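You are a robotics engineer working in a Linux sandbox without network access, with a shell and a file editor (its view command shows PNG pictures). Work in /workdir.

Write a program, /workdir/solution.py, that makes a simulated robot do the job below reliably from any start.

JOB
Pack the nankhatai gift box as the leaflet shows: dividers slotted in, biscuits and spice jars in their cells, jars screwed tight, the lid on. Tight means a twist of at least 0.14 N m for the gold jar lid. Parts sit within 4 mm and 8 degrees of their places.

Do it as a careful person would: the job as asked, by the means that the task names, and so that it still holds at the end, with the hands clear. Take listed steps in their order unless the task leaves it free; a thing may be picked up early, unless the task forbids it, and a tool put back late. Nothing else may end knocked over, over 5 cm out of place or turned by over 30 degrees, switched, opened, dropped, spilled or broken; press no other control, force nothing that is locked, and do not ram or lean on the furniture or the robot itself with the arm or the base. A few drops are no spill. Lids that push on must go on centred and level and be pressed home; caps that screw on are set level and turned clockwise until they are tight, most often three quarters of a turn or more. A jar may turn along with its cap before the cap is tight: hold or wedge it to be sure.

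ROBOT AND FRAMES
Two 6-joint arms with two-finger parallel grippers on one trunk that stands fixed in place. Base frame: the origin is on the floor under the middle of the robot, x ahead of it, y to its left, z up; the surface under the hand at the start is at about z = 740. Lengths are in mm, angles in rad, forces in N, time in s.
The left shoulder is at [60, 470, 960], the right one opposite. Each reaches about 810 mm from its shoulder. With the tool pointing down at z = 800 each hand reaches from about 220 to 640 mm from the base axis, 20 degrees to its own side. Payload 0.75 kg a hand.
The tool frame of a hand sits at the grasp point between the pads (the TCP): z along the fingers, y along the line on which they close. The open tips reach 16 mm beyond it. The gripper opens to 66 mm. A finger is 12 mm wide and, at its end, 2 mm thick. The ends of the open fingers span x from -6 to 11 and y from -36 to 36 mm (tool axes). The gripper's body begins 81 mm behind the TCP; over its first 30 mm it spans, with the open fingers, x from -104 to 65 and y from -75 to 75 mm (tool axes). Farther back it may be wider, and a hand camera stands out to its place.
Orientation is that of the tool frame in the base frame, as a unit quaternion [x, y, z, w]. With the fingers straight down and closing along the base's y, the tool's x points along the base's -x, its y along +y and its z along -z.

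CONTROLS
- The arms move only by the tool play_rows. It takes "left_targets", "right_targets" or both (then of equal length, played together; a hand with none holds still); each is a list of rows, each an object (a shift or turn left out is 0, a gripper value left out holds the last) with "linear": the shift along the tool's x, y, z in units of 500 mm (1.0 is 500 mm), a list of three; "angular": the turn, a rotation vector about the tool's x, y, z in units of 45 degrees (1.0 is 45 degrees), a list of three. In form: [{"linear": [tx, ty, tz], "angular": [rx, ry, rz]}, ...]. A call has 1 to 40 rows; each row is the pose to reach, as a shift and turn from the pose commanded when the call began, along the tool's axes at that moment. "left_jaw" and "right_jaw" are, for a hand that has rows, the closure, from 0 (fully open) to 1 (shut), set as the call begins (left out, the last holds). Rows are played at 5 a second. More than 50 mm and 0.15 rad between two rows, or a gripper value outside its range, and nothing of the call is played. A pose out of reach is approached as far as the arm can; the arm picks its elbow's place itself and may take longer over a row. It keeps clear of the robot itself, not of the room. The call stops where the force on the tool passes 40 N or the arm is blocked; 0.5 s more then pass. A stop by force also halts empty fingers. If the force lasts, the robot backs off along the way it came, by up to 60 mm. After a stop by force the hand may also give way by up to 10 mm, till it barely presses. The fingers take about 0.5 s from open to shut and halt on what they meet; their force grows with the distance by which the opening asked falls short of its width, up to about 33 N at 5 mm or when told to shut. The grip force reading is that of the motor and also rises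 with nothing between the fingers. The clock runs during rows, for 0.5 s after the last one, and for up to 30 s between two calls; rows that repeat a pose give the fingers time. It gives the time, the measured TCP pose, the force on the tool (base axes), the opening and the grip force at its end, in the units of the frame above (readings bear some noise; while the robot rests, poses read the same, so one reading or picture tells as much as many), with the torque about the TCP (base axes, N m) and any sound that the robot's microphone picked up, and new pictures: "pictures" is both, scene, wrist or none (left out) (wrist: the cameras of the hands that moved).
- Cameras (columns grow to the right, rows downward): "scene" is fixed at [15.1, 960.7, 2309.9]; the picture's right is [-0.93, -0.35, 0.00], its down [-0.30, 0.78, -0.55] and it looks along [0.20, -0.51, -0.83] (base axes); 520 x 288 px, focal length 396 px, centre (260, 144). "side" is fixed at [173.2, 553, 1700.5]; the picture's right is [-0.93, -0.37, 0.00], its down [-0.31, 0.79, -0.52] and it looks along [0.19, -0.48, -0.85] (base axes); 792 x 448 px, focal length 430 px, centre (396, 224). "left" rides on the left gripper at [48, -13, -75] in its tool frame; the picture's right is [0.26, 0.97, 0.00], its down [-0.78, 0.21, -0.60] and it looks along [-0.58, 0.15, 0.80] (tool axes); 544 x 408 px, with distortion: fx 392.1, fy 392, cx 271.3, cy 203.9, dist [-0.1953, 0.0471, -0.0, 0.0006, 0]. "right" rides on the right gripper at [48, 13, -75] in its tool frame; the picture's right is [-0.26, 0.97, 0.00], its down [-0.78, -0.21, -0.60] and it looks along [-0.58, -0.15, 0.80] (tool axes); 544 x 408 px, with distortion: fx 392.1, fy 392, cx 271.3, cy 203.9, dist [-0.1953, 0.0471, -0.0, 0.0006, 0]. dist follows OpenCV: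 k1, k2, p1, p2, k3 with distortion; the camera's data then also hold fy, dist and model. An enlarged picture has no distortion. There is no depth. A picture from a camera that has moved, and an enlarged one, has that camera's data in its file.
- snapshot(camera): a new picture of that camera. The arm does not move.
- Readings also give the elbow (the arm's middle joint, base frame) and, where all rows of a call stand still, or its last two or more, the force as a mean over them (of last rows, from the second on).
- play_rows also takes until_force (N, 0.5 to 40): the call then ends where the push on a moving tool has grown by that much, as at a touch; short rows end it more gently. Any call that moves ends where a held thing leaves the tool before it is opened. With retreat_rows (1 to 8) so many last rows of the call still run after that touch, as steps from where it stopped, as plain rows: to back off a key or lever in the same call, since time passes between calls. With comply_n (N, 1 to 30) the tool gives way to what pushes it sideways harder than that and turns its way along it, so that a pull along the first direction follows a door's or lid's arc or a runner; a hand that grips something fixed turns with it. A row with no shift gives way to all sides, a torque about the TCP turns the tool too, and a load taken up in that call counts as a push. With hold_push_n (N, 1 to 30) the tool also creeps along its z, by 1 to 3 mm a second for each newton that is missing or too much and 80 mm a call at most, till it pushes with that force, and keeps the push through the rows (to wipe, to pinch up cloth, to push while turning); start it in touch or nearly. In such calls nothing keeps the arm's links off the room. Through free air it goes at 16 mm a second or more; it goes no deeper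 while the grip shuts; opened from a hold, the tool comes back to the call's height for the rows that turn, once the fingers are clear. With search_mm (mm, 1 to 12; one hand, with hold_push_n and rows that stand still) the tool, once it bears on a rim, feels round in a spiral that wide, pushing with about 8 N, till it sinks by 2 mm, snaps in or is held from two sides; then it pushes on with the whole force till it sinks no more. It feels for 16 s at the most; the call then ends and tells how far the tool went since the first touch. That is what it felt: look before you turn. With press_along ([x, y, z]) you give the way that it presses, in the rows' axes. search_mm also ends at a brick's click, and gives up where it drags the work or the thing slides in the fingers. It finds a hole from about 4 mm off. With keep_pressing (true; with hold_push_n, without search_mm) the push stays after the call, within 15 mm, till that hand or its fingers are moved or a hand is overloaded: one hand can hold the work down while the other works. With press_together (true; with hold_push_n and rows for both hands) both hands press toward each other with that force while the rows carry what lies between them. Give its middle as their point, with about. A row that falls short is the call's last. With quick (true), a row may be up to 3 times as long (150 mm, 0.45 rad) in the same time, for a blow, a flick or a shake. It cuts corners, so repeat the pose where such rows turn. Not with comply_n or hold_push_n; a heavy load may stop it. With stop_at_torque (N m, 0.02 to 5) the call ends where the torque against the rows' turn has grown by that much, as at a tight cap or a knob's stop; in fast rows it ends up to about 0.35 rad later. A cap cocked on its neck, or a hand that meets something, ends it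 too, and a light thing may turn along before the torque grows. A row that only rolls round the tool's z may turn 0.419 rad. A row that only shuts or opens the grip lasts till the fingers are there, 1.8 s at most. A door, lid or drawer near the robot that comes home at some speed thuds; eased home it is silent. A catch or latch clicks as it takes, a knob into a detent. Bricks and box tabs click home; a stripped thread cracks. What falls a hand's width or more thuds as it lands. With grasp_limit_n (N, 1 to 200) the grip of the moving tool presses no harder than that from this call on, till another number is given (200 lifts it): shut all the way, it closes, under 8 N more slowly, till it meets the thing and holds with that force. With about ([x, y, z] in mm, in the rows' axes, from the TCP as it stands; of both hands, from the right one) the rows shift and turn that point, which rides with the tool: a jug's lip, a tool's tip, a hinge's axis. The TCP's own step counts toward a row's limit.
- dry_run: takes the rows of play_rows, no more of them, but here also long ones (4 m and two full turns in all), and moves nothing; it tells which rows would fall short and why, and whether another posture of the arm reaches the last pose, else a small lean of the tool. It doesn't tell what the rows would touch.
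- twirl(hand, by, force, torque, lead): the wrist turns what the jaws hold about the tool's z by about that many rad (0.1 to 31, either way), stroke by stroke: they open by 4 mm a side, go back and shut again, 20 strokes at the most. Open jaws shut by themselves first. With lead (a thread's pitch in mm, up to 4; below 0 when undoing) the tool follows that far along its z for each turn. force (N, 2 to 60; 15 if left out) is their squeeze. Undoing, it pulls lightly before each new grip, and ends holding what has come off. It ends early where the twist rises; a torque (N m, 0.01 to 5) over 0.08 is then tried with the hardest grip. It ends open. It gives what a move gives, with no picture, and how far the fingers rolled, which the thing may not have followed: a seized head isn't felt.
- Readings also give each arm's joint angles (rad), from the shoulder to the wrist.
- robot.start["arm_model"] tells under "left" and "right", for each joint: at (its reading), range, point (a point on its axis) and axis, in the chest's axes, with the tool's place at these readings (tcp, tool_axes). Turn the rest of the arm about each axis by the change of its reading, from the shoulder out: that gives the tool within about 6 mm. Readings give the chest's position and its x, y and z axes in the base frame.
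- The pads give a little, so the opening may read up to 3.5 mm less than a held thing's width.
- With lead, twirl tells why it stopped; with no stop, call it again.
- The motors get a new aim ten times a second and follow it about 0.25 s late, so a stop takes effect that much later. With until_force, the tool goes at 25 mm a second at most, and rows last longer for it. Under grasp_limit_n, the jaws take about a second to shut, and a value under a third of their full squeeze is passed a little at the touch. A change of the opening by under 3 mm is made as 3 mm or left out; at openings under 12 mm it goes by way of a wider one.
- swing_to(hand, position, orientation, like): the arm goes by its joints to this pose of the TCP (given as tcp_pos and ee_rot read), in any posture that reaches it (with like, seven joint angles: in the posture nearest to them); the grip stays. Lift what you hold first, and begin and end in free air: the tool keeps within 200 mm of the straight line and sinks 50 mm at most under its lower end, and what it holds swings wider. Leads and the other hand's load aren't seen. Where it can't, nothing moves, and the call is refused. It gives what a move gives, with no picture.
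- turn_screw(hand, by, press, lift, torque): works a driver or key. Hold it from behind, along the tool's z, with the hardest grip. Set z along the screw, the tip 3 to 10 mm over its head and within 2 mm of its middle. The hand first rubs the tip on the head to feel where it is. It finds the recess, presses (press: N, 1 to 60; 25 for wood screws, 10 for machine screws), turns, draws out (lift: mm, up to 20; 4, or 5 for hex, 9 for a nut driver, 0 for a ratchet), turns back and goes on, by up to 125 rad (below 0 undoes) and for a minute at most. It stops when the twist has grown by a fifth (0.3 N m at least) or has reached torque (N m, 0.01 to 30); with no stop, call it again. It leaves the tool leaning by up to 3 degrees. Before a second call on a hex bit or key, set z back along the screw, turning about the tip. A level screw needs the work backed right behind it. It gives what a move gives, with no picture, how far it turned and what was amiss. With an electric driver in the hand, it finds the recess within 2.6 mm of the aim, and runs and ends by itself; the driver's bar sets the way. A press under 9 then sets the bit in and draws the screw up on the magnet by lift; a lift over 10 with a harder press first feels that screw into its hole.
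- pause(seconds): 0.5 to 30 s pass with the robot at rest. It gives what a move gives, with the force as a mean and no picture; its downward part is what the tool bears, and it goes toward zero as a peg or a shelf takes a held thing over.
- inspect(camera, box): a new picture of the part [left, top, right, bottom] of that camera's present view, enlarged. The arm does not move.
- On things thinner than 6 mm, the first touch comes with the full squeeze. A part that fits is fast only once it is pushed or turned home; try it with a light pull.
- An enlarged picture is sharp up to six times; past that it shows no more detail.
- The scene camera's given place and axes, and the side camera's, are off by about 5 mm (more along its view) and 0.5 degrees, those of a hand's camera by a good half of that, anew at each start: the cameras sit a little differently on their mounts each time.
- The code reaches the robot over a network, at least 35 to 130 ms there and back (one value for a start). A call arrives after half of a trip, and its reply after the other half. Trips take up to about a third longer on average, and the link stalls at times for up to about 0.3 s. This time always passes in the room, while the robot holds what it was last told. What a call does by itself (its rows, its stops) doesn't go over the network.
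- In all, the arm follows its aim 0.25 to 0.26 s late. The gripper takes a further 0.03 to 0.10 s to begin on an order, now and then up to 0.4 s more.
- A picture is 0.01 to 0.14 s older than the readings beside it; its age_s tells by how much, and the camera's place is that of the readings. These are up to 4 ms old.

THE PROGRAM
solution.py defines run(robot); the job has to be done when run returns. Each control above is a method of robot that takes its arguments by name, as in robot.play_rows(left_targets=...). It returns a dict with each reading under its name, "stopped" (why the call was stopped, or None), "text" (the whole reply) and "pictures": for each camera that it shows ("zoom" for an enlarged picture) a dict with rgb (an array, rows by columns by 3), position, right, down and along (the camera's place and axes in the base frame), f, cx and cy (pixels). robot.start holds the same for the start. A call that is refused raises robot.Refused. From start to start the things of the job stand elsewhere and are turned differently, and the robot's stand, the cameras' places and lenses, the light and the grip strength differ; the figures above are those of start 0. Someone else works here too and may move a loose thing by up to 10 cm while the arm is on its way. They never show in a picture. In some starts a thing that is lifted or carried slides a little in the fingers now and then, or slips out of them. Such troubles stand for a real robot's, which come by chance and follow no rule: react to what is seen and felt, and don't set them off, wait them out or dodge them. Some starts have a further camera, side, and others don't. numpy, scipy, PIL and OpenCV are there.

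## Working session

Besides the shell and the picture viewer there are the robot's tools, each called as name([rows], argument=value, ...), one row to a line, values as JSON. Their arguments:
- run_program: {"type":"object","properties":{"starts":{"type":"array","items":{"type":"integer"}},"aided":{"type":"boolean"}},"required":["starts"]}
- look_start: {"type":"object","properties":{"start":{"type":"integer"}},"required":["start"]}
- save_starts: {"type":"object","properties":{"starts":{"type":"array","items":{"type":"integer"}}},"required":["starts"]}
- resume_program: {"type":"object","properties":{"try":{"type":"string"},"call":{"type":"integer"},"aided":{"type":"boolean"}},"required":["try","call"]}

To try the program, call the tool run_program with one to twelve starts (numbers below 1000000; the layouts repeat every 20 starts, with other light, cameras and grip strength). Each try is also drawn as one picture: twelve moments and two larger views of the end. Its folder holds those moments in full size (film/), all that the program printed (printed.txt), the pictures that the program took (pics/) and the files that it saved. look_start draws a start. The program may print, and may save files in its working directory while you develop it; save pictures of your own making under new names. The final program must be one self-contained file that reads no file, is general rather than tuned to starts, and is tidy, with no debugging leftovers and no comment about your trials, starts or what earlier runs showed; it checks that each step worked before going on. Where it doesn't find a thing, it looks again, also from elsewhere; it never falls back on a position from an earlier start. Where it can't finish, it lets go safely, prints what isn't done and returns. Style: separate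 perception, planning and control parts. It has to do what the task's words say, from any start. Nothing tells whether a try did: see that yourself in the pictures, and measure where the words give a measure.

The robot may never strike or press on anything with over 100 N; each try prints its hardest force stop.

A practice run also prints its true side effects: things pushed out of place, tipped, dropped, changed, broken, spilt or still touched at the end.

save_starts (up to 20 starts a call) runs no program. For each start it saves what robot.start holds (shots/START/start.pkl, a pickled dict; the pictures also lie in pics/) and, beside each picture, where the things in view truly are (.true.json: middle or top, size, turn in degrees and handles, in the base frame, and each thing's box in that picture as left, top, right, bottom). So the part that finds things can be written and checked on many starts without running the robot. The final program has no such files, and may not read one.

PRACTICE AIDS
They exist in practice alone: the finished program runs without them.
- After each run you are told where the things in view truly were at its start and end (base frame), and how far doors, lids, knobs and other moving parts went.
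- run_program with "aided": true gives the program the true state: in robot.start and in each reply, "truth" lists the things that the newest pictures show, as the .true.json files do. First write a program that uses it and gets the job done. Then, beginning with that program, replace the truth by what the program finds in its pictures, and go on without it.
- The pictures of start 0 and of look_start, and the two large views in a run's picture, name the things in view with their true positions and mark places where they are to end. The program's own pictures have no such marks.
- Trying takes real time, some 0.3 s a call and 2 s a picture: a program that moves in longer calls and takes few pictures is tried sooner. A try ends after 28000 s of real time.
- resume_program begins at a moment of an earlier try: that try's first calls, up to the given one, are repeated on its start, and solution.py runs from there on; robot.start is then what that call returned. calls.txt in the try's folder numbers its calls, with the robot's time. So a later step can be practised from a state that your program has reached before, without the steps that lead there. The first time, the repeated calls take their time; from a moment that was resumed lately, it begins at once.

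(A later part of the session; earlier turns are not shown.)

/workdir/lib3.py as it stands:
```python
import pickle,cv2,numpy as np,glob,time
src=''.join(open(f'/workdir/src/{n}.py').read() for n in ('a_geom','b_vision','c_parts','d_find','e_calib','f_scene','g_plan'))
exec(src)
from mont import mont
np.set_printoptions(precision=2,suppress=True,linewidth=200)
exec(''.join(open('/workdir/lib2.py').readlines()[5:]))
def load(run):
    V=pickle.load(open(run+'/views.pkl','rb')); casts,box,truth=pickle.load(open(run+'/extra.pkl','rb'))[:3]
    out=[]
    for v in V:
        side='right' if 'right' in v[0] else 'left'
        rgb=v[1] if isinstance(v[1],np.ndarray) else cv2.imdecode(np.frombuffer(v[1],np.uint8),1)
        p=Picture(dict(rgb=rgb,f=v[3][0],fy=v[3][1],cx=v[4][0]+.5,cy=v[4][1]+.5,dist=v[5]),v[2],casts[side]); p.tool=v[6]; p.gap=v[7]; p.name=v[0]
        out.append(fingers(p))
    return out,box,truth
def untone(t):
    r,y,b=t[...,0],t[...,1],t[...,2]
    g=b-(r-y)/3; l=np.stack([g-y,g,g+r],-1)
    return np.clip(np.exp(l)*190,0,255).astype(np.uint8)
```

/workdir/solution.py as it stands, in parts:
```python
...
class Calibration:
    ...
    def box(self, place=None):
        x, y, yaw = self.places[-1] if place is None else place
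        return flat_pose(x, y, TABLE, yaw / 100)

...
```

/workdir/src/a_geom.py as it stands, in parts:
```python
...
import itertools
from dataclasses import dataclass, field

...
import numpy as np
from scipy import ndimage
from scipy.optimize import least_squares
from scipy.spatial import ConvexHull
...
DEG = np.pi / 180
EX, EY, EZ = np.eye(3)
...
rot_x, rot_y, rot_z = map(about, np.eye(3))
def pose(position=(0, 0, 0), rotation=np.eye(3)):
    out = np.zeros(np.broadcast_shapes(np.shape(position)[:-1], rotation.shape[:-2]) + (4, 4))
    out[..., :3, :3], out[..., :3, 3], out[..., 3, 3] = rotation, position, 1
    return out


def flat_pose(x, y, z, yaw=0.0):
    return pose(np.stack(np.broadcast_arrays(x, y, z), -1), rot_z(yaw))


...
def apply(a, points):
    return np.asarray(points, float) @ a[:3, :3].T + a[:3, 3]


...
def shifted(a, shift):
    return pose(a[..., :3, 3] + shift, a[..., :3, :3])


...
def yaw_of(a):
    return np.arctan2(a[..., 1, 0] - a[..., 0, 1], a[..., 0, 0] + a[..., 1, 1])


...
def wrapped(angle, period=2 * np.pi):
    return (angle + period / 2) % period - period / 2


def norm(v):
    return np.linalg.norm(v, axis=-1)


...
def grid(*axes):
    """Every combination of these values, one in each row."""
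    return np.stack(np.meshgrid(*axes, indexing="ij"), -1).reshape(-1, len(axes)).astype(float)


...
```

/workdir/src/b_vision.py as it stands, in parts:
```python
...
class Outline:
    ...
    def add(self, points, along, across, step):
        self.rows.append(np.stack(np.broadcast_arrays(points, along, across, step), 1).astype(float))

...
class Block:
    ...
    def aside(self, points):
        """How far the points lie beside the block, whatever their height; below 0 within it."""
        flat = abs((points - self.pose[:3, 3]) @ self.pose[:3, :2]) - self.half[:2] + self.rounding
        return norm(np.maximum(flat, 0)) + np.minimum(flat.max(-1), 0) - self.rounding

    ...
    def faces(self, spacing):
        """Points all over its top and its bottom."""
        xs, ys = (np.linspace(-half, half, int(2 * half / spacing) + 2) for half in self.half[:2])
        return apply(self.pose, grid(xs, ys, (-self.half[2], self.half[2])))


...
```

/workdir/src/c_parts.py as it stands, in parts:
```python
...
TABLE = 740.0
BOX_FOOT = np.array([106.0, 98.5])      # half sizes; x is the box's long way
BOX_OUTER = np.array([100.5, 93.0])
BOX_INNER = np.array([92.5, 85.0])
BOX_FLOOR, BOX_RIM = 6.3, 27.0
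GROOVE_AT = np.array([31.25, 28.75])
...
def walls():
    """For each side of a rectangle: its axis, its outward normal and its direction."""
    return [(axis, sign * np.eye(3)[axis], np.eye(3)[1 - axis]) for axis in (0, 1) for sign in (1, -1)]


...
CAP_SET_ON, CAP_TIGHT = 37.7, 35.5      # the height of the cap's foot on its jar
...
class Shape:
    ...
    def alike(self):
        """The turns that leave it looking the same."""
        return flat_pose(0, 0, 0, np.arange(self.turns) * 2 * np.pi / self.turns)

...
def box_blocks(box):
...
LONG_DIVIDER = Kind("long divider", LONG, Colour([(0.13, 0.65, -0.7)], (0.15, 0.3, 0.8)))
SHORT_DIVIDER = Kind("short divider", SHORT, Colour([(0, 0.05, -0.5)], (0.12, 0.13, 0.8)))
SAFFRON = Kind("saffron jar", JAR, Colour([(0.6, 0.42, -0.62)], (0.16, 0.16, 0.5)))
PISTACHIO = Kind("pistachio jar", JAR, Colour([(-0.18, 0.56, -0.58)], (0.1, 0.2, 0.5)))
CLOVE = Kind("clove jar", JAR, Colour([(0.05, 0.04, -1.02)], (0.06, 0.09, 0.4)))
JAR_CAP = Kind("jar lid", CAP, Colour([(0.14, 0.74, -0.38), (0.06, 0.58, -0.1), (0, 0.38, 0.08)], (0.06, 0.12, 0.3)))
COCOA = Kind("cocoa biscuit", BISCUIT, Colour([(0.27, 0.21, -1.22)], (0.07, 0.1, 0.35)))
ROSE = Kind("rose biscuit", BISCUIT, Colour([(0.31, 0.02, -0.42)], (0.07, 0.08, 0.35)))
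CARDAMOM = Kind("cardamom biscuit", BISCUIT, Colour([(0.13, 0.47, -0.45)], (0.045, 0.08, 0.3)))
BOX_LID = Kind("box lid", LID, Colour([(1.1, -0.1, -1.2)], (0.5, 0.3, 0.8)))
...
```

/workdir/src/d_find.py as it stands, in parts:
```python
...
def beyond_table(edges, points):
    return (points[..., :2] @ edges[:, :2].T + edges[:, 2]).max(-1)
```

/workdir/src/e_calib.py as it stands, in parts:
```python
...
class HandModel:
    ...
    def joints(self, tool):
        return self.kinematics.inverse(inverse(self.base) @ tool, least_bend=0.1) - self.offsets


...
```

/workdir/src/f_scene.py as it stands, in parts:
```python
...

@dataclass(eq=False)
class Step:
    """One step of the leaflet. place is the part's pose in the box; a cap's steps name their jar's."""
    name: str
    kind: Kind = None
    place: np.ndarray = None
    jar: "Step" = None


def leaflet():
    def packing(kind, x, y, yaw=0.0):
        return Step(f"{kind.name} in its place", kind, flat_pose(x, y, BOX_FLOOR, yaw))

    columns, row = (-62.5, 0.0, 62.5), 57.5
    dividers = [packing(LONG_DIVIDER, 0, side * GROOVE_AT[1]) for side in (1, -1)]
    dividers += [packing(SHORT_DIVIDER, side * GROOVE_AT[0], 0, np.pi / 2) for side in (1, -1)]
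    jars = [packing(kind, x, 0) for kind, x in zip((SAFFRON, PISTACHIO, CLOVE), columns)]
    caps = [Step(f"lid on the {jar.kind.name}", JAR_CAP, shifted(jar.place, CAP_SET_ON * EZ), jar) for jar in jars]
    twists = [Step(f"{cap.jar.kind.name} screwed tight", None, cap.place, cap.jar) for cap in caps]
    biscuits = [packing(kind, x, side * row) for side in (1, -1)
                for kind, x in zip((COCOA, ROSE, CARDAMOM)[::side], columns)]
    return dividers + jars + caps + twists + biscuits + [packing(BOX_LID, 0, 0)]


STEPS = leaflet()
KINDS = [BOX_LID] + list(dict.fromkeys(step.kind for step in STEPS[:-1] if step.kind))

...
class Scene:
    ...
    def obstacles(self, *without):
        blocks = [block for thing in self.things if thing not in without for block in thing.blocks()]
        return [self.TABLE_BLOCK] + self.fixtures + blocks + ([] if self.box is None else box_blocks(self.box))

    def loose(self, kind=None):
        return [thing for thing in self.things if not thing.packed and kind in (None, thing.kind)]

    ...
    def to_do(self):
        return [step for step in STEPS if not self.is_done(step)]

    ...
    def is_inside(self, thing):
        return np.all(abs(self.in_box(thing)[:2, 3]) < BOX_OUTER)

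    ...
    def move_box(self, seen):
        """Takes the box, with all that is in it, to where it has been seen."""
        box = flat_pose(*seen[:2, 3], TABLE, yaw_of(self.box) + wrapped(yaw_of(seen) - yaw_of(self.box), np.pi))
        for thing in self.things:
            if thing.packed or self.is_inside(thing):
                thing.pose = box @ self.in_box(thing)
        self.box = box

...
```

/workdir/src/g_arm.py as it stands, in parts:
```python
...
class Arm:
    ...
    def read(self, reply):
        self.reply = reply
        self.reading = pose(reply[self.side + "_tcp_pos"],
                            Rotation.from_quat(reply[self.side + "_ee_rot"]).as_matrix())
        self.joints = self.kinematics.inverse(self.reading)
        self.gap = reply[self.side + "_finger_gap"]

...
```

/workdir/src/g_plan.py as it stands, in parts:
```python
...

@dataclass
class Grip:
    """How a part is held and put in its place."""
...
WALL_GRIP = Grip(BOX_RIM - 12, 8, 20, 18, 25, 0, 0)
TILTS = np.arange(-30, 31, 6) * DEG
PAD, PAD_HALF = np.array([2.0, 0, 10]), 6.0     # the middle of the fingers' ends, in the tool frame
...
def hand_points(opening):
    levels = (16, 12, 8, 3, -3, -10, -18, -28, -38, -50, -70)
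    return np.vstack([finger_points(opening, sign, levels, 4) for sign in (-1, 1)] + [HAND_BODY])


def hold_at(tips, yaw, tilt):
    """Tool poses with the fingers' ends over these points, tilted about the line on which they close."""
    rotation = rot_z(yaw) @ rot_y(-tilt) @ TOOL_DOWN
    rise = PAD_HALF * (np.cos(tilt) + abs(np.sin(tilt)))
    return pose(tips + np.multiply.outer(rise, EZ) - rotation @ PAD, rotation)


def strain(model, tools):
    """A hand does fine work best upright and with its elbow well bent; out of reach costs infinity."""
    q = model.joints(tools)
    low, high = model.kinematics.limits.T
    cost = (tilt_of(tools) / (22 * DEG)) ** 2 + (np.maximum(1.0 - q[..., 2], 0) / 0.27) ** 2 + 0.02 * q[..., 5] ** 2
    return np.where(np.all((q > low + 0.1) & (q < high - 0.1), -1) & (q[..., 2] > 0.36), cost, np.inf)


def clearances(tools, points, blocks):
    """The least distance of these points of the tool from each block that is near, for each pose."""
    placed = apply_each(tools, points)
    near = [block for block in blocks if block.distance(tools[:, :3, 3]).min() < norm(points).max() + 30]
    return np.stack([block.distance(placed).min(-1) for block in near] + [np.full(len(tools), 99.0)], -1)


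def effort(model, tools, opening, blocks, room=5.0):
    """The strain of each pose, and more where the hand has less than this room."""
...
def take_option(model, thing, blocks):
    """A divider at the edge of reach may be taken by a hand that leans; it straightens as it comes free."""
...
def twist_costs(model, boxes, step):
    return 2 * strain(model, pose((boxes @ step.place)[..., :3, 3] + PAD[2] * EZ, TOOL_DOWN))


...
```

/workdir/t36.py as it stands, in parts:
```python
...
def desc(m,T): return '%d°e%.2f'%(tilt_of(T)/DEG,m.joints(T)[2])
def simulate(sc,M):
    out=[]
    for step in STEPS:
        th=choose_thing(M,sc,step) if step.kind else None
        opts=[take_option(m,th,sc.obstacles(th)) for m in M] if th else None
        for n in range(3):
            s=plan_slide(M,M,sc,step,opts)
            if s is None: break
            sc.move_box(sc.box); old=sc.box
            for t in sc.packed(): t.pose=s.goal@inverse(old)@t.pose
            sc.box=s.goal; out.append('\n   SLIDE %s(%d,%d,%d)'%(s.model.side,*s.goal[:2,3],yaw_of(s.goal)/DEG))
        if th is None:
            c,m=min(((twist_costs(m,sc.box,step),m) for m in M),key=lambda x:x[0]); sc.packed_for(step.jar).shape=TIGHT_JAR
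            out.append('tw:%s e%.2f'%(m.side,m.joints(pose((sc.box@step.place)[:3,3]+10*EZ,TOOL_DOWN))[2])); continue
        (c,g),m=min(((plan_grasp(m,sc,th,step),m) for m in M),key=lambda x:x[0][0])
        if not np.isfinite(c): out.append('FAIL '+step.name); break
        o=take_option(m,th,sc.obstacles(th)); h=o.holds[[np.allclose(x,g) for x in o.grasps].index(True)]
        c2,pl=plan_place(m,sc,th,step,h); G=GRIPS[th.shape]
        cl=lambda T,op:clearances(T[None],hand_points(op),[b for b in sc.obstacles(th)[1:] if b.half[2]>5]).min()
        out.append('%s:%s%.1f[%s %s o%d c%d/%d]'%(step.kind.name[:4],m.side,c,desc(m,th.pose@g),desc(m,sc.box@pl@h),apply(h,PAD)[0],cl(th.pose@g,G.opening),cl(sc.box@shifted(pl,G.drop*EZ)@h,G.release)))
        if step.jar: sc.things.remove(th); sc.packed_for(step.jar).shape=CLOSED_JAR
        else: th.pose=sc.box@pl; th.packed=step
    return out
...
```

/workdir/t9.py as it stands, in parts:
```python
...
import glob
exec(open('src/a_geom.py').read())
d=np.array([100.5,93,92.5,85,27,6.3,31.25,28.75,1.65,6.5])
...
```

```bash
cd /workdir; python3 - <<'EOF'
s=open('src/g_plan.py').read()
a=s.index('@dataclass\nclass Slide:')
s=s[:a]+'''class BoxMap:
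    """The places (x, y, yaw) to which the box can be slid, and the shortest way to each that keeps clear."""
    AXES = np.arange(270, 700, 10), np.arange(-250, 251, 5), np.arange(-180, 180, 10) * DEG
    STRIDE = np.array([10, 5, 17])

    def __init__(self, scene):
        self.start = np.r_[scene.box[:2, 3], yaw_of(scene.box)]
        cells = grid(*self.AXES)
        overhang = beyond_table(scene.edges, cells) + 100
        room = self.room(scene, cells)
        first = (norm(cells[:, :2] - self.start[:2]) + 100 * abs(wrapped(cells[:, 2] - self.start[2]))).argmin()
        usable = (room > min(5, room[first] - 2)) & (overhang < max(30, overhang[first] + 1))
        self.cells, room, overhang = cells[usable], room[usable], overhang[usable]
        number = np.where(usable, np.cumsum(usable) - 1, -1)
        nodes = np.pad(number.reshape([len(axis) for axis in self.AXES]), [(1, 1), (1, 1), (0, 0)], constant_values=-1)
        links = []
        for move in grid(*[(-1, 0, 1)] * 3):
            other = np.roll(nodes, move.astype(int), (0, 1, 2))
            a, b = (side[(nodes >= 0) & (other >= 0)] for side in (nodes, other))
            links.append([norm(move * self.STRIDE) * (1 + np.maximum(14 - room[b], 0) / 4), a, b])
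        length, a, b = np.concatenate(links, 1)
        graph = sparse.csr_matrix((length, (a.astype(int), b.astype(int))), (len(room), len(room)))
        length, self.previous = sparse.csgraph.dijkstra(graph, indices=number[first], return_predecessors=True)
        self.goals = np.flatnonzero(np.isfinite(length) & (room > 9) & (self.cells[:, 0] < 560)
                                    & ((room < 16) | (self.cells[:, 1] % 20 == 0)))
        self.places = flat_pose(*self.cells[self.goals, :2].T, TABLE, self.cells[self.goals, 2])
        self.drawback = ((np.maximum(overhang, 0) / 50) ** 2 + length / 800)[self.goals]

    @staticmethod
    def room(scene, cells):
        """The distance of the box's foot from everything else, at each of these places."""
        corner, step = np.array([100.0, -420.0]), 2.0
        spots = np.stack(np.broadcast_arrays(*np.ogrid[100:860:step, -420:420:step], TABLE), -1)
        blocks = scene.fixtures + [thing.blocks()[0] for thing in scene.loose() if not scene.is_inside(thing)]
        free = np.min([block.aside(spots) for block in blocks] + [np.full(spots.shape[:2], 99.0)], 0)
        foot = box_blocks(np.eye(4))[0].faces(15)
        foot = foot[(foot[:, 2] < 1) & np.any(abs(foot[:, :2]) > BOX_FOOT - 1, 1)]
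        room, rotations = np.inf, rot_z(cells[:, 2])[:, :2]
        for point in foot:
            x, y = np.rint((cells[:, :2] + rotations @ point - corner) / step).astype(int).T
            room = np.minimum(room, free[x, y])
        return room

    def path(self, goal):
        """Poses of the box on its way to one of the places."""
        nodes = [self.goals[goal]]
        while self.previous[nodes[-1]] >= 0:
            nodes.append(self.previous[nodes[-1]])
        way = np.vstack([self.start, self.cells[nodes[-2::-1] or nodes]])
        way[:, 2] = np.unwrap(way[:, 2])
        for _ in range(2):
            way[1:-1] = (way[:-2] + 2 * way[1:-1] + way[2:]) / 4
        return flat_pose(way[:, 0], way[:, 1], TABLE, way[:, 2])


def step_costs(models, scene, step, boxes, options=None):
    """What a step would cost with the box at each of these places."""
    if step.kind is None:
        return np.min([twist_costs(model, boxes, step) for model in models], 0)
    if options is None:
        options = [take_option(model, thing, []) for model in models for thing in scene.loose(step.kind)]
    least = min((option.costs.min(initial=np.inf) for option in options), default=np.inf)
    places = step.place @ step.kind.shape.alike[::1 + step.kind.shape.turns // 12]
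    best, tried = np.full(len(boxes), np.inf), set()
    for option in sorted(options, key=lambda option: option.costs.min(initial=np.inf)):
        for hold, cost in zip(option.holds, option.costs):
            key = (option.model, hold.tobytes())
            if cost < least + 2.5 and key not in tried:
                tried.add(key)
                best = np.minimum(best, cost - least + strain(option.model, boxes[:, None] @ (places @ hold)).min(1))
    return best


def easiest_step(models, scene):
    """Of the steps that the leaflet allows now, the one that suits the box's place best."""
    steps = [step for step in scene.to_do() if step.stage == scene.to_do()[0].stage]
    return min(steps, key=lambda step: step_costs(models, scene, step, scene.box[None])[0])


def wall_holds():
    holds = []
    for axis, normal, along in walls():
        offset, yaw, tilt = grid(range(-72, 73, 12), np.array([0.5, -0.5] if axis == 0 else [0, 1]) * np.pi,
                                 np.array([-20, 0, 20]) * DEG).T
        middle = normal * (BOX_OUTER[axis] + BOX_INNER[axis]) / 2 + WALL_GRIP.tips * EZ
        holds.append(hold_at(middle + np.outer(offset, along), yaw, tilt))
    return np.concatenate(holds)


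@dataclass
class Slide:
    model: HandModel
    hold: np.ndarray    # the tool's pose on the box's wall
    path: np.ndarray    # the box's poses


def plan_slide(models, free_models, scene, step, options=None):
    """A slide of the box that eases this step and the next ones by enough to be worth it, or None."""
    if step_costs(models, scene, step, scene.box[None], options)[0] < 0.8:
        return None
    box_map = BoxMap(scene)
    boxes = np.concatenate([box_map.places, scene.box[None]])
    costs = np.minimum(step_costs(models, scene, step, boxes, options), 30 + norm(boxes[:, :2, 3]) / 50)
    for count, later in enumerate([other for other in scene.to_do() if other is not step][:6], 1):
        costs += 0.8 ** count * np.minimum(step_costs(models, scene, later, boxes), 2.5)
    gain = costs[-1] - costs[:-1] - box_map.drawback - 0.8
    yaws = box_map.cells[box_map.goals, 2]
    goals = [goal for yaw in np.unique(yaws) for goal in np.argsort(-gain * (yaws == yaw))[:4]
             if gain[goal] > 0 and yaws[goal] == yaw]
    holds, slides = wall_holds(), []
    for model in free_models if goals else ():
        first = effort(model, scene.box @ holds, WALL_GRIP.opening, scene.obstacles(), room=4.0)
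        best = np.argsort(first)[:60]
        for goal in goals:
            path = box_map.path(goal)
            tools = path @ holds[best, None]
            jumps = abs(np.diff(model.joints(tools)[..., 5], axis=1)).max(1) > 1
            worth = gain[goal] - 0.25 * (first[best] + strain(model, tools).max(1)) - 99 * jumps
            slides += [(worth[k], Slide(model, holds[best[k]], path)) for k in np.argsort(-worth)[:3] if worth[k] > 0]
    outside = scene.fixtures + [block for thing in scene.loose() if not scene.is_inside(thing)
                                for block in thing.blocks()]
    for _, slide in sorted(slides, key=lambda slide: -slide[0]):
        if clearances(slide.path @ slide.hold, hand_points(WALL_GRIP.opening), outside).min() > 4:
            return slide
    return None
'''
s=s.replace("TILTS = np.arange(-30, 31, 6) * DEG","TILTS = np.arange(-36, 37, 6) * DEG")
open('src/g_plan.py','w').write(s)
s=open('src/a_geom.py').read()
s=s.replace("from scipy import ndimage\n","from scipy import ndimage, sparse\n").replace("from dataclasses import dataclass, field","from dataclasses import dataclass")
open('src/a_geom.py','w').write(s)
s=open('src/f_scene.py').read()
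a=s.index('@dataclass(eq=False)\nclass Step'); b=s.index('STEPS = leaflet()')
s=s[:a]+'''@dataclass(eq=False)
class Step:
    """One thing to do. The leaflet orders the stages; within one, any order will do."""
    stage: int
    name: str
    kind: Kind              # of the part to put in; None where a jar is to be screwed tight
    place: np.ndarray       # the part's pose in the box
    jar: "Step" = None      # for a jar's lid: the step that packs the jar


def leaflet():
    def packing(stage, kind, x, y, yaw=0.0):
        return Step(stage, f"{kind.name} in its place", kind, flat_pose(x, y, BOX_FLOOR, yaw))

    columns, row = (-62.5, 0.0, 62.5), 57.5
    dividers = [packing(1, LONG_DIVIDER, 0, side * GROOVE_AT[1]) for side in (1, -1)]
    dividers += [packing(2, SHORT_DIVIDER, side * GROOVE_AT[0], 0, np.pi / 2) for side in (1, -1)]
    jars = [packing(3, kind, x, 0) for kind, x in zip((SAFFRON, PISTACHIO, CLOVE), columns)]
    caps = [Step(4, f"lid on the {jar.kind.name}", JAR_CAP, shifted(jar.place, CAP_SET_ON * EZ), jar) for jar in jars]
    twists = [Step(5, f"{cap.jar.kind.name} screwed tight", None, cap.place, cap.jar) for cap in caps]
    biscuits = [packing(6, kind, x, side * row) for side in (1, -1)
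                for kind, x in zip((COCOA, ROSE, CARDAMOM)[::side], columns)]
    return dividers + jars + caps + twists + biscuits + [packing(7, BOX_LID, 0, 0)]


'''+s[b:]
open('src/f_scene.py','w').write(s)
s=open('t36.py').read()
s=s.replace('''    for step in STEPS:
        th=''','''    while sc.to_do():
        step=easiest_step(M,sc)
        th=''').replace("            sc.move_box(sc.box); old=sc.box\n","            s.goal=s.path[-1]; old=sc.box\n").replace("out.append('\\n   SLIDE %s(%d,%d,%d)'%(s.model.side,*s.goal[:2,3],yaw_of(s.goal)/DEG))","out.append('\\n   SLIDE %s(%d,%d,%d n%d)'%(s.model.side,*s.goal[:2,3],yaw_of(s.goal)/DEG,len(s.path)))")
s=s.replace("out.append('%s:%s%.1f[%s %s o%d c%d/%d]'%(step.kind.name[:4],m.side,c,desc(m,th.pose@g),desc(m,sc.box@pl@h),apply(h,PAD)[0],","out.append('%s:%s[%s o%d %d/%d]'%(step.kind.name[:4],m.side,(desc(m,th.pose@g)+' ')*int(m.joints(th.pose@g)[2]<.9)+desc(m,sc.box@pl@h),apply(h,PAD)[0],")
open('t36.py','w').write(s)
EOF
python3 t36.py 023_start27 023_start36 023_start38 022_start24
```

```text
023_start27 [464.73 115.23]
   long:l[0°e1.30 o0 21/39] long:l[0°e0.95 o0 20/39] shor:l[0°e1.26 o0 20/16] shor:l[0°e0.99 o0 18/16] clov:l[6°e1.24 o0 28/2] saff:l[6°e0.98 o0 71/2] pist:l[6°e0.99 o0 38/2] jar :l[0°e1.12 o0 75/8] jar :l[0°e1.35 o0 99/8] jar :l[6°e0.97 o0 98/8] tw:l e1.36 tw:l e1.14 
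   SLIDE l(320,90,100 n15) tw:l e1.28 coco:r[11°e1.11 o0 16/1] rose:r[11°e1.12 o0 17/1] card:r[11°e0.97 o0 13/0] 
   SLIDE l(320,90,-90 n26) coco:r[11°e1.01 o0 10/1] card:r[11°e0.76 o0 51/1] rose:r[11°e1.03 o0 9/1] box :r[11°e0.80 o0 82/12] 49 s
023_start36 [529.47  97.42]
   long:l[6°e1.03 o-15 20/39] 
   SLIDE l(420,100,-170 n12) long:l[0°e1.13 o0 20/39] shor:l[0°e1.39 o0 20/16] shor:l[7°e0.80 6°e1.03 o0 83/15] clov:l[0°e1.47 o0 17/2] saff:l[0°e1.01 o0 54/2] pist:l[11°e1.02 o0 95/2] jar :l[0°e1.00 o0 36/8] jar :l[0°e1.27 o0 57/8] jar :l[0°e1.47 o0 99/8] tw:l e1.02 tw:l e1.29 tw:l e1.48 card:r[11°e1.08 o0 60/0] 
   SLIDE l(370,40,90 n15) rose:r[11°e1.23 o0 10/1] coco:r[11°e1.22 o0 5/1] card:r[11°e0.82 o0 19/1] 
   SLIDE l(380,40,-90 n27) rose:r[11°e1.21 o0 30/1] coco:r[11°e1.19 o0 5/1] box :r[11°e0.95 o0 84/12] 38 s
023_start38 [593.37  78.67]
   
   SLIDE l(440,95,80 n17) long:l[0°e1.27 o15 8/39] long:l[0°e1.05 o-15 19/39] shor:l[9°e0.84 6°e1.16 o0 23/15] shor:l[17°e0.78 6°e1.37 o-41 53/3] saff:l[6°e1.03 o0 65/2] clov:l[6°e1.26 o0 94/2] pist:l[6°e1.03 o0 18/2] jar :l[6°e1.30 o0 12/8] jar :l[0°e1.37 o0 69/8] jar :l[6°e0.98 o0 99/8] tw:l e1.38 tw:l e1.17 tw:l e0.86 coco:r[11°e0.98 o0 28/1] 
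   SLIDE l(410,35,-170 n16) rose:r[11°e0.79 o0 39/1] card:r[11°e1.20 o0 71/1] 
   SLIDE l(420,55,-70 n17) coco:r[11°e1.09 o0 14/1] rose:r[11°e1.07 o0 16/0] card:r[18°e0.90 o0 99/1] box :r[28°e0.87 24°e1.01 o0 99/12] 29 s
022_start24 [553.22 -48.59]
   
   SLIDE r(410,-5,90 n16) long:l[0°e0.95 o-15 18/39] long:l[6°e0.76 6°e0.97 o-41 20/37] shor:l[13°e0.80 6°e1.21 o-41 24/3] shor:l[23°e0.73 11°e0.86 o-41 82/3] clov:l[0°e1.12 o0 99/2] pist:l[11°e0.94 o0 43/2] saff:l[24°e0.88 o0 58/2] jar :l[6°e0.99 o0 11/8] jar :l[6°e0.87 o0 99/8] jar :l[18°e0.81 o0 99/8] tw:r e1.18 tw:l e1.12 
   SLIDE r(420,-45,90 n9) tw:r e1.00 coco:r[11°e1.52 o0 6/1] rose:r[11°e1.20 o0 5/1] card:r[11°e1.00 o0 8/1] card:r[11°e1.21 o0 64/1] rose:r[11°e1.05 o0 8/0] coco:r[18°e0.79 o0 68/1] box :r[11°e1.23 o0 79/12] 23 s
```

```bash
cd /workdir; ls; ls src src/old; wc -l src/*.py; cat build.sh
```

```text
__pycache__
build.sh
cases.pkl
crop.py
err.pkl
fit1.pkl
fit2.pkl
kin.py
kin_test.py
lib0.py
lib1.py
lib2.py
lib3.py
mont.py
pics
run.txt
runs
shots
show_truth.py
show_truth2.py
solution.py
src
start0
t1.py
t10.py
t11.py
t12.py
t13.py
t14.py
t15.py
t2.py
t20.py
t21.py
t22.py
t23.py
t24.py
t25.py
t26.py
t27.py
t28.py
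t29.py
t3.py
t30.py
t31.py
t32.py
t33.py
t34.py
t35.py
t36.py
t37.py
t4.py
t5.py
t6.py
t7.py
t8.py
t9.py
truth_all.pkl
v
views.py
vis0.py
src:
a_geom.py
b_vision.py
c_parts.py
d_find.py
dev.py
e_calib.py
f_scene.py
g_arm.py
g_plan.py
old
x0.py
x1.py
x2.py
x3.py
x4.py
x5.py
x6.py
x7.py
x8.py
y1.py
y2.py
y3.py

src/old:
a_geom.py
b_vision.py
c_parts.py
d_find.py
dev.py
e_calib.py
g_arm.py
x0.py
x1.py
x2.py
x3.py
x4.py
x5.py
x6.py
x7.py
x8.py
y1.py
y2.py
y3.py
   160 src/a_geom.py
   211 src/b_vision.py
   267 src/c_parts.py
   165 src/d_find.py
    28 src/dev.py
    75 src/e_calib.py
   150 src/f_scene.py
   126 src/g_arm.py
   321 src/g_plan.py
    77 src/x0.py
    50 src/x1.py
    10 src/x2.py
    36 src/x3.py
    19 src/x4.py
    27 src/x5.py
    25 src/x6.py
    23 src/x7.py
    45 src/x8.py
    51 src/y1.py
    63 src/y2.py
    13 src/y3.py
  1942 total
#!/bin/bash
cd /workdir/src; out=""; for n in "$@"; do out="$out $n.py"; done; cat $out > ../solution.py; python3 -m pyflakes ../solution.py 2>/dev/null | head; python3 -m py_compile ../solution.py
```

```bash
cd /workdir; cat src/a_geom.py src/b_vision.py
```

```text
"""Packs the nankhatai gift box in the order of its leaflet.

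The hands calibrate themselves on the box, find the parts with their cameras,
and look at every part before, while and after they carry it.
Lengths are in mm; a pose is a 4 x 4 matrix in the base frame.
"""
import itertools
from dataclasses import dataclass

import cv2
import numpy as np
from scipy import ndimage, sparse
from scipy.optimize import least_squares
from scipy.spatial import ConvexHull
from scipy.spatial.transform import Rotation

# =============================================================================
# Geometry
# =============================================================================

DEG = np.pi / 180
EX, EY, EZ = np.eye(3)


def turn(rotvec):
    return Rotation.from_rotvec(rotvec).as_matrix()


def rotvec(matrix):
    return Rotation.from_matrix(matrix[:3, :3]).as_rotvec()


def about(axis):
    """The function that gives the rotations about this axis for one angle or many."""
    cross = np.cross(np.eye(3), axis)
    square = cross @ cross

    def rotation(angle):
        angle = np.asarray(angle, float)[..., None, None]
        return np.eye(3) + np.sin(angle) * cross + (1 - np.cos(angle)) * square
    return rotation


rot_x, rot_y, rot_z = map(about, np.eye(3))


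def pose(position=(0, 0, 0), rotation=np.eye(3)):
    out = np.zeros(np.broadcast_shapes(np.shape(position)[:-1], rotation.shape[:-2]) + (4, 4))
    out[..., :3, :3], out[..., :3, 3], out[..., 3, 3] = rotation, position, 1
    return out


def flat_pose(x, y, z, yaw=0.0):
    return pose(np.stack(np.broadcast_arrays(x, y, z), -1), rot_z(yaw))


def inverse(a):
    return pose(-a[:3, :3].T @ a[:3, 3], a[:3, :3].T)


def apply(a, points):
    return np.asarray(points, float) @ a[:3, :3].T + a[:3, 3]


def apply_each(poses, points):
    return points @ np.swapaxes(poses[..., :3, :3], -1, -2) + poses[..., None, :3, 3]


def shifted(a, shift):
    return pose(a[..., :3, 3] + shift, a[..., :3, :3])


def nudged(a, step):
    """The pose shifted by step[:3] and turned about its own origin by step[3:] (base axes)."""
    return pose(a[:3, 3] + step[:3], turn(step[3:]) @ a[:3, :3])


def difference(a, b):
    """The step that nudges b to a."""
    return np.r_[a[:3, 3] - b[:3, 3], rotvec(a[:3, :3] @ b[:3, :3].T)]


def yaw_of(a):
    return np.arctan2(a[..., 1, 0] - a[..., 0, 1], a[..., 0, 0] + a[..., 1, 1])


def tilt_of(a):
    return np.arccos(np.minimum(1.0, abs(a[..., 2, 2])))


def wrapped(angle, period=2 * np.pi):
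    return (angle + period / 2) % period - period / 2


def norm(v):
    return np.linalg.norm(v, axis=-1)


def unit(v):
    return v / np.maximum(norm(v), 1e-9)[..., None]


def grid(*axes):
    """Every combination of these values, one in each row."""
    return np.stack(np.meshgrid(*axes, indexing="ij"), -1).reshape(-1, len(axes)).astype(float)


def aligning(a, b):
    """The least rotation that takes the direction a to the direction b."""
    axis = np.cross(a, b)
    return turn(unit(axis) * np.arctan2(norm(axis), a @ b))


def orthonormal(matrix):
    u, _, v = np.linalg.svd(matrix)
    return u @ v


TOOL_DOWN = rot_y(np.pi)


class Kinematics:
    """Closed-form kinematics of one arm, with the lengths of robot.start["arm_model"]."""

    def __init__(self, start, side):
        model = start["arm_model"][side]
        self.joints = [i for i, axis in enumerate(model["axis"]) if np.any(axis)]
        points = np.array(model["point"])[self.joints] + start["chest position"]
        self.limits = np.array(model["range"])[self.joints]
        self.sense = np.sign(model["axis"][0][2])
        self.shoulder = points[1]
        upper = points[2] - points[1]
        self.upper = norm(upper)
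        self.crank = np.arctan2(norm(upper[:2]) * np.sign(upper[:2] @ (points[4] - points[1])[:2]),
                                upper[2]) - model["at"][1]
        self.fore = norm(points[4] - points[2])
        self.hand = norm(np.add(model["tcp"], start["chest position"]) - points[4])

    def forward(self, joints):
        q = np.moveaxis(joints, -1, 0)
        swing = rot_z(self.sense * q[0])
        fore = swing @ rot_y(q[1] + q[2])
        tool = fore @ rot_z(self.sense * q[3]) @ rot_y(q[4]) @ rot_z(self.sense * q[5])
        upper = swing @ rot_y(q[1] + self.crank)
        return pose(self.shoulder + self.upper * upper[..., 2] + self.fore * fore[..., 2]
                    + self.hand * tool[..., 2], tool)

    def inverse(self, tool, least_bend=0.0):
        """Joint angles with the elbow up and the wrist bent down; past its reach the arm falls short."""
        wrist = tool[..., :3, 3] - self.hand * tool[..., :3, 2] - self.shoulder
        heading = np.arctan2(wrist[..., 1], wrist[..., 0])
        bend = np.arccos(np.clip((norm(wrist) ** 2 - self.upper ** 2 - self.fore ** 2)
                                 / (2 * self.upper * self.fore), -1, np.cos(least_bend)))
        upper = (np.arctan2(norm(wrist[..., :2]), wrist[..., 2])
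                 - np.arctan2(self.fore * np.sin(bend), self.upper + self.fore * np.cos(bend)))
        m = rot_y(-upper - bend) @ rot_z(-heading) @ tool[..., :3, :3]
        return np.stack([self.sense * heading, upper - self.crank, bend + self.crank,
                         self.sense * np.arctan2(m[..., 1, 2], m[..., 0, 2]),
                         np.arccos(np.clip(m[..., 2, 2], -1, 1)),
                         self.sense * np.arctan2(m[..., 2, 1], -m[..., 2, 0])], -1)


# =============================================================================
# Perception: pictures and the fitting of outlines to them
# =============================================================================

def tones(rgb):
    """Redness, yellowness and brightness as logarithms: their steps don't depend on the light."""
    log = np.log(np.asarray(rgb, np.float32) + 4)
    return np.stack([log[..., 0] - log[..., 1], log[..., 1] - log[..., 2], log.mean(-1)], -1)


def sample(image, pixels):
    grid = pixels.reshape(len(pixels), -1, 2).astype(np.float32)
    out = cv2.remap(image, grid, None, cv2.INTER_LINEAR, borderMode=cv2.BORDER_REPLICATE)
    return out.reshape(pixels.shape[:-1] + image.shape[2:])


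class Picture:
    """A picture with the true pose of its camera and a mask of what the fingers hide."""

    def __init__(self, shot, camera, cast=np.zeros(3, np.float32)):
        self.camera = camera
        self.rgb = shot["rgb"].astype(np.float32)
        self.tones = tones(cv2.GaussianBlur(self.rgb, (0, 0), 0.7)) - cast
        self.size = np.array(self.rgb.shape[1::-1])
        self.focal = np.array([shot["f"], shot.get("fy", shot["f"])])
        self.centre = np.array([shot["cx"], shot["cy"]]) - 0.5
        self.dist = np.array(shot.get("dist", np.zeros(5)))
        self.hidden = np.zeros(self.rgb.shape[:2], np.uint8)

    def project(self, points):
        local = (np.asarray(points, float) - self.camera[:3, 3]) @ self.camera[:3, :3]
        flat = local[..., :2] / np.maximum(local[..., 2:], 1.0)
        x, y = flat[..., 0], flat[..., 1]
        k1, k2, p1, p2, k3 = self.dist
        r2 = np.minimum(x * x + y * y, 1.5)
        gain = 1 + r2 * (k1 + r2 * (k2 + r2 * k3))
        bent = np.stack([x * gain + 2 * p1 * x * y + p2 * (r2 + 2 * x * x),
                         y * gain + 2 * p2 * x * y + p1 * (r2 + 2 * y * y)], -1)
        return bent * self.focal + self.centre

    def shows(self, pixels, margin=3):
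        inside = np.all((pixels > margin) & (pixels < self.size - 1 - margin), -1)
        index = np.clip(pixels, 0, self.size - 1).astype(int)
        return inside & (self.hidden[index[..., 1], index[..., 0]] == 0)

    def hide(self, points, margin=3):
        """Masks the convex body with these corners."""
        hull = cv2.convexHull(np.clip(self.project(points), -4000, 4000).astype(np.int32))
        cv2.fillConvexPoly(self.hidden, hull, 1)
        cv2.polylines(self.hidden, [hull], True, 1, 2 * margin)


ANY = np.zeros(3)
RADIAL = np.array([rot_z(angle)[:, 0] for angle in np.arange(48) * np.pi / 24])


class Outline:
    """Points on a part's visible edges, in its own frame.

    Each has the edge's direction, the way across it and the step in tones that is
    expected that way (zero where any step will do).
    """

    def __init__(self):
        self.rows = []

    def add(self, points, along, across, step):
        self.rows.append(np.stack(np.broadcast_arrays(points, along, across, step), 1).astype(float))

    def line(self, a, b, across, step, spacing=6.0):
        a, b = np.asarray(a, float), np.asarray(b, float)
        count = max(2, int(round(norm(b - a) / spacing)))
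        self.add(a + np.outer((np.arange(count) + 0.5) / count, b - a), unit(b - a), across, step)

    def ring(self, radius, height, step, keep=slice(None)):
        """A level circle; keep picks some of its points."""
        self.add(radius * RADIAL[keep] + height * EZ, np.cross(EZ, RADIAL[keep]), RADIAL[keep], step)

    def contour(self, eye, core, first, second, rounding):
        """What stands out against the background of a rounded edge between two square faces."""
        core, first, second = np.broadcast_arrays(core, first, second)
        along = np.cross(first, second)
        normal = unit(np.cross(along, core - eye))
        a, b = (normal * first).sum(1), (normal * second).sum(1)
        keep = a * b > 0
        normal = (normal * np.sign(a)[:, None])[keep]
        self.add(core[keep] + rounding * normal, along[keep], normal, ANY)

    def include(self, outline, at, eye):
        """Adds the outline of another part that has this pose in this one's frame."""
        self.add(*outline(apply(inverse(at), eye)).arrays(at))

    def arrays(self, part_pose):
        rows = np.concatenate(self.rows)
        rotation = part_pose[:3, :3].T
        return apply(part_pose, rows[:, 0]), rows[:, 1] @ rotation, rows[:, 2] @ rotation, rows[:, 3]


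@dataclass
class Block:
    """A cuboid, with rounded upright edges, that stands for a thing in checks of sight and clearance."""
    pose: np.ndarray
    half: np.ndarray
    rounding: float = 0.0

    def cuts(self, eye, points):
        """Which lines of sight from the eye to the points pass through the block."""
        local = inverse(self.pose)
        start = apply(local, eye)
        way = apply(local, points) - start
        way = np.where(abs(way) < 1e-6, 1e-6, way)
        a, b = (-self.half - start) / way, (self.half - start) / way
        enter, leave = np.minimum(a, b).max(1), np.maximum(a, b).min(1)
        return (enter < leave) & (leave > 0) & (enter < 1 - 1.0 / norm(way))

    def aside(self, points):
        """How far the points lie beside the block, whatever their height; below 0 within it."""
        flat = abs((points - self.pose[:3, 3]) @ self.pose[:3, :2]) - self.half[:2] + self.rounding
        return norm(np.maximum(flat, 0)) + np.minimum(flat.max(-1), 0) - self.rounding

    def distance(self, points):
        side, above = self.aside(points), abs((points - self.pose[:3, 3]) @ self.pose[:3, 2]) - self.half[2]
        return np.hypot(np.maximum(side, 0), np.maximum(above, 0)) + np.minimum(np.maximum(side, above), 0)

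    def faces(self, spacing):
        """Points all over its top and its bottom."""
        xs, ys = (np.linspace(-half, half, int(2 * half / spacing) + 2) for half in self.half[:2])
        return apply(self.pose, grid(xs, ys, (-self.half[2], self.half[2])))


def find_edges(picture, pixels, normals, steps, reach):
    """Distance along each normal to the best edge within reach pixels, and whether there is one."""
    offsets = np.arange(-reach - 3, reach + 3.01, 0.5)
    sideways = np.stack([normals[:, 1], -normals[:, 0]], 1)
    grid = (pixels[:, None, None] + offsets[None, :, None, None] * normals[:, None, None]
            + np.array([-1, 0, 1])[None, None, :, None] * sideways[:, None, None])
    profile = sample(picture.tones, grid).mean(2)
    change = profile[:, 6:] - profile[:, :-6]
    size = (steps ** 2).sum(1)[:, None]
    strength = np.where(size > 0, (change * steps[:, None]).sum(2) / np.maximum(size, 1e-6),
                        norm(change * [3.5, 3.5, 2.5]))[:, 3:-3]
    near = offsets[6:-6]
    peak = strength >= ndimage.maximum_filter1d(strength, 5, axis=1)
    best = (np.minimum(strength, 1.2) * peak * (1 - 0.4 * (near / (reach + 1)) ** 2)).argmax(1)
    rows = np.arange(len(pixels))
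    colours = sample(picture.rgb, grid).mean(2)[rows[:, None], best[:, None] + np.arange(1, 12)]
    span = colours[:, -1] - colours[:, 0]
    mix = ((colours - colours[:, :1]) * span[:, None]).sum(2) / ((span ** 2).sum(1)[:, None] + 1e-6)
    distance = near[best] + 2.75 - 0.5 * np.clip(mix, 0, 1).sum(1)
    found = (strength[rows, best] > 0.3) & picture.shows(pixels + distance[:, None] * normals, 2)
    return distance, found


@dataclass
class Fit:
    """A part's fitted pose, the information behind it and how much of its outline matched."""
    pose: np.ndarray
    information: np.ndarray
    matched: int
    seen: int

    @property
    def share(self):
        return self.matched / max(self.seen, 1)

    @property
    def merit(self):
        return self.matched * self.share

    def good(self, share, count):
        return self.share >= share and self.matched >= count


def edge_equations(picture, outline, part_pose, reach, blocks):
    """Linear equations, in pixels, for the nudge that lays the outline on the picture's edges."""
    eye = picture.camera[:3, 3]
    points, along, across, steps = outline(apply(inverse(part_pose), eye)).arrays(part_pose)
    pixels = picture.project(points)
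    seen = picture.shows(pixels)
    for block in blocks:
        seen &= ~block.cuts(eye, points)
    if not seen.any():
        return np.zeros((0, 6)), np.zeros(0), 0
    points, along, across, steps, pixels = (a[seen] for a in (points, along, across, steps, pixels))
    slope = (picture.project(points[:, None] + 0.1 * np.eye(3)) - pixels[:, None]) * 10
    tangent = unit(np.einsum("ni,nij->nj", along, slope))
    normals = np.stack([-tangent[:, 1], tangent[:, 0]], 1)
    normals *= np.where(np.einsum("ni,nij,nj->n", across, slope, normals) < 0, -1, 1)[:, None]
    distance, found = find_edges(picture, pixels, normals, steps, reach)
    gain = np.einsum("nij,nj->ni", slope, normals)
    return np.hstack([gain, np.cross(points - part_pose[:3, 3], gain)])[found], distance[found], len(points)


def fit_outline(pictures, outline, guess, spread, reaches=(10, 6, 3, 2), blocks=(), start=None, axes=np.eye(3)):
    """Fits a part's pose to pictures. spread (mm, rad, along these axes) says how far it may be from the guess."""
    frame = np.kron(np.eye(2), axes)
    prior = frame / np.square(spread) @ frame.T
    current = guess if start is None else start
    for reach in reaches:
        parts = [edge_equations(p, outline, current, reach, blocks) for p in pictures]
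        gain, distance = np.vstack([p[0] for p in parts]), np.concatenate([p[1] for p in parts])
        off, step = difference(current, guess), np.zeros(6)
        for scale in np.geomspace(reach, max(0.5, reach / 6), 6):
            weight = 1 / (1 + ((distance - gain @ step) / scale) ** 2) / max(1.0, scale ** 2)
            information = (gain.T * weight) @ gain
            step = np.linalg.solve(information + prior, (gain.T * weight) @ distance - prior @ off)
        current = nudged(current, step)
    matched = int((abs(distance - gain @ step) < 1.2).sum())
    return Fit(current, information, matched, sum(p[2] for p in parts))
```

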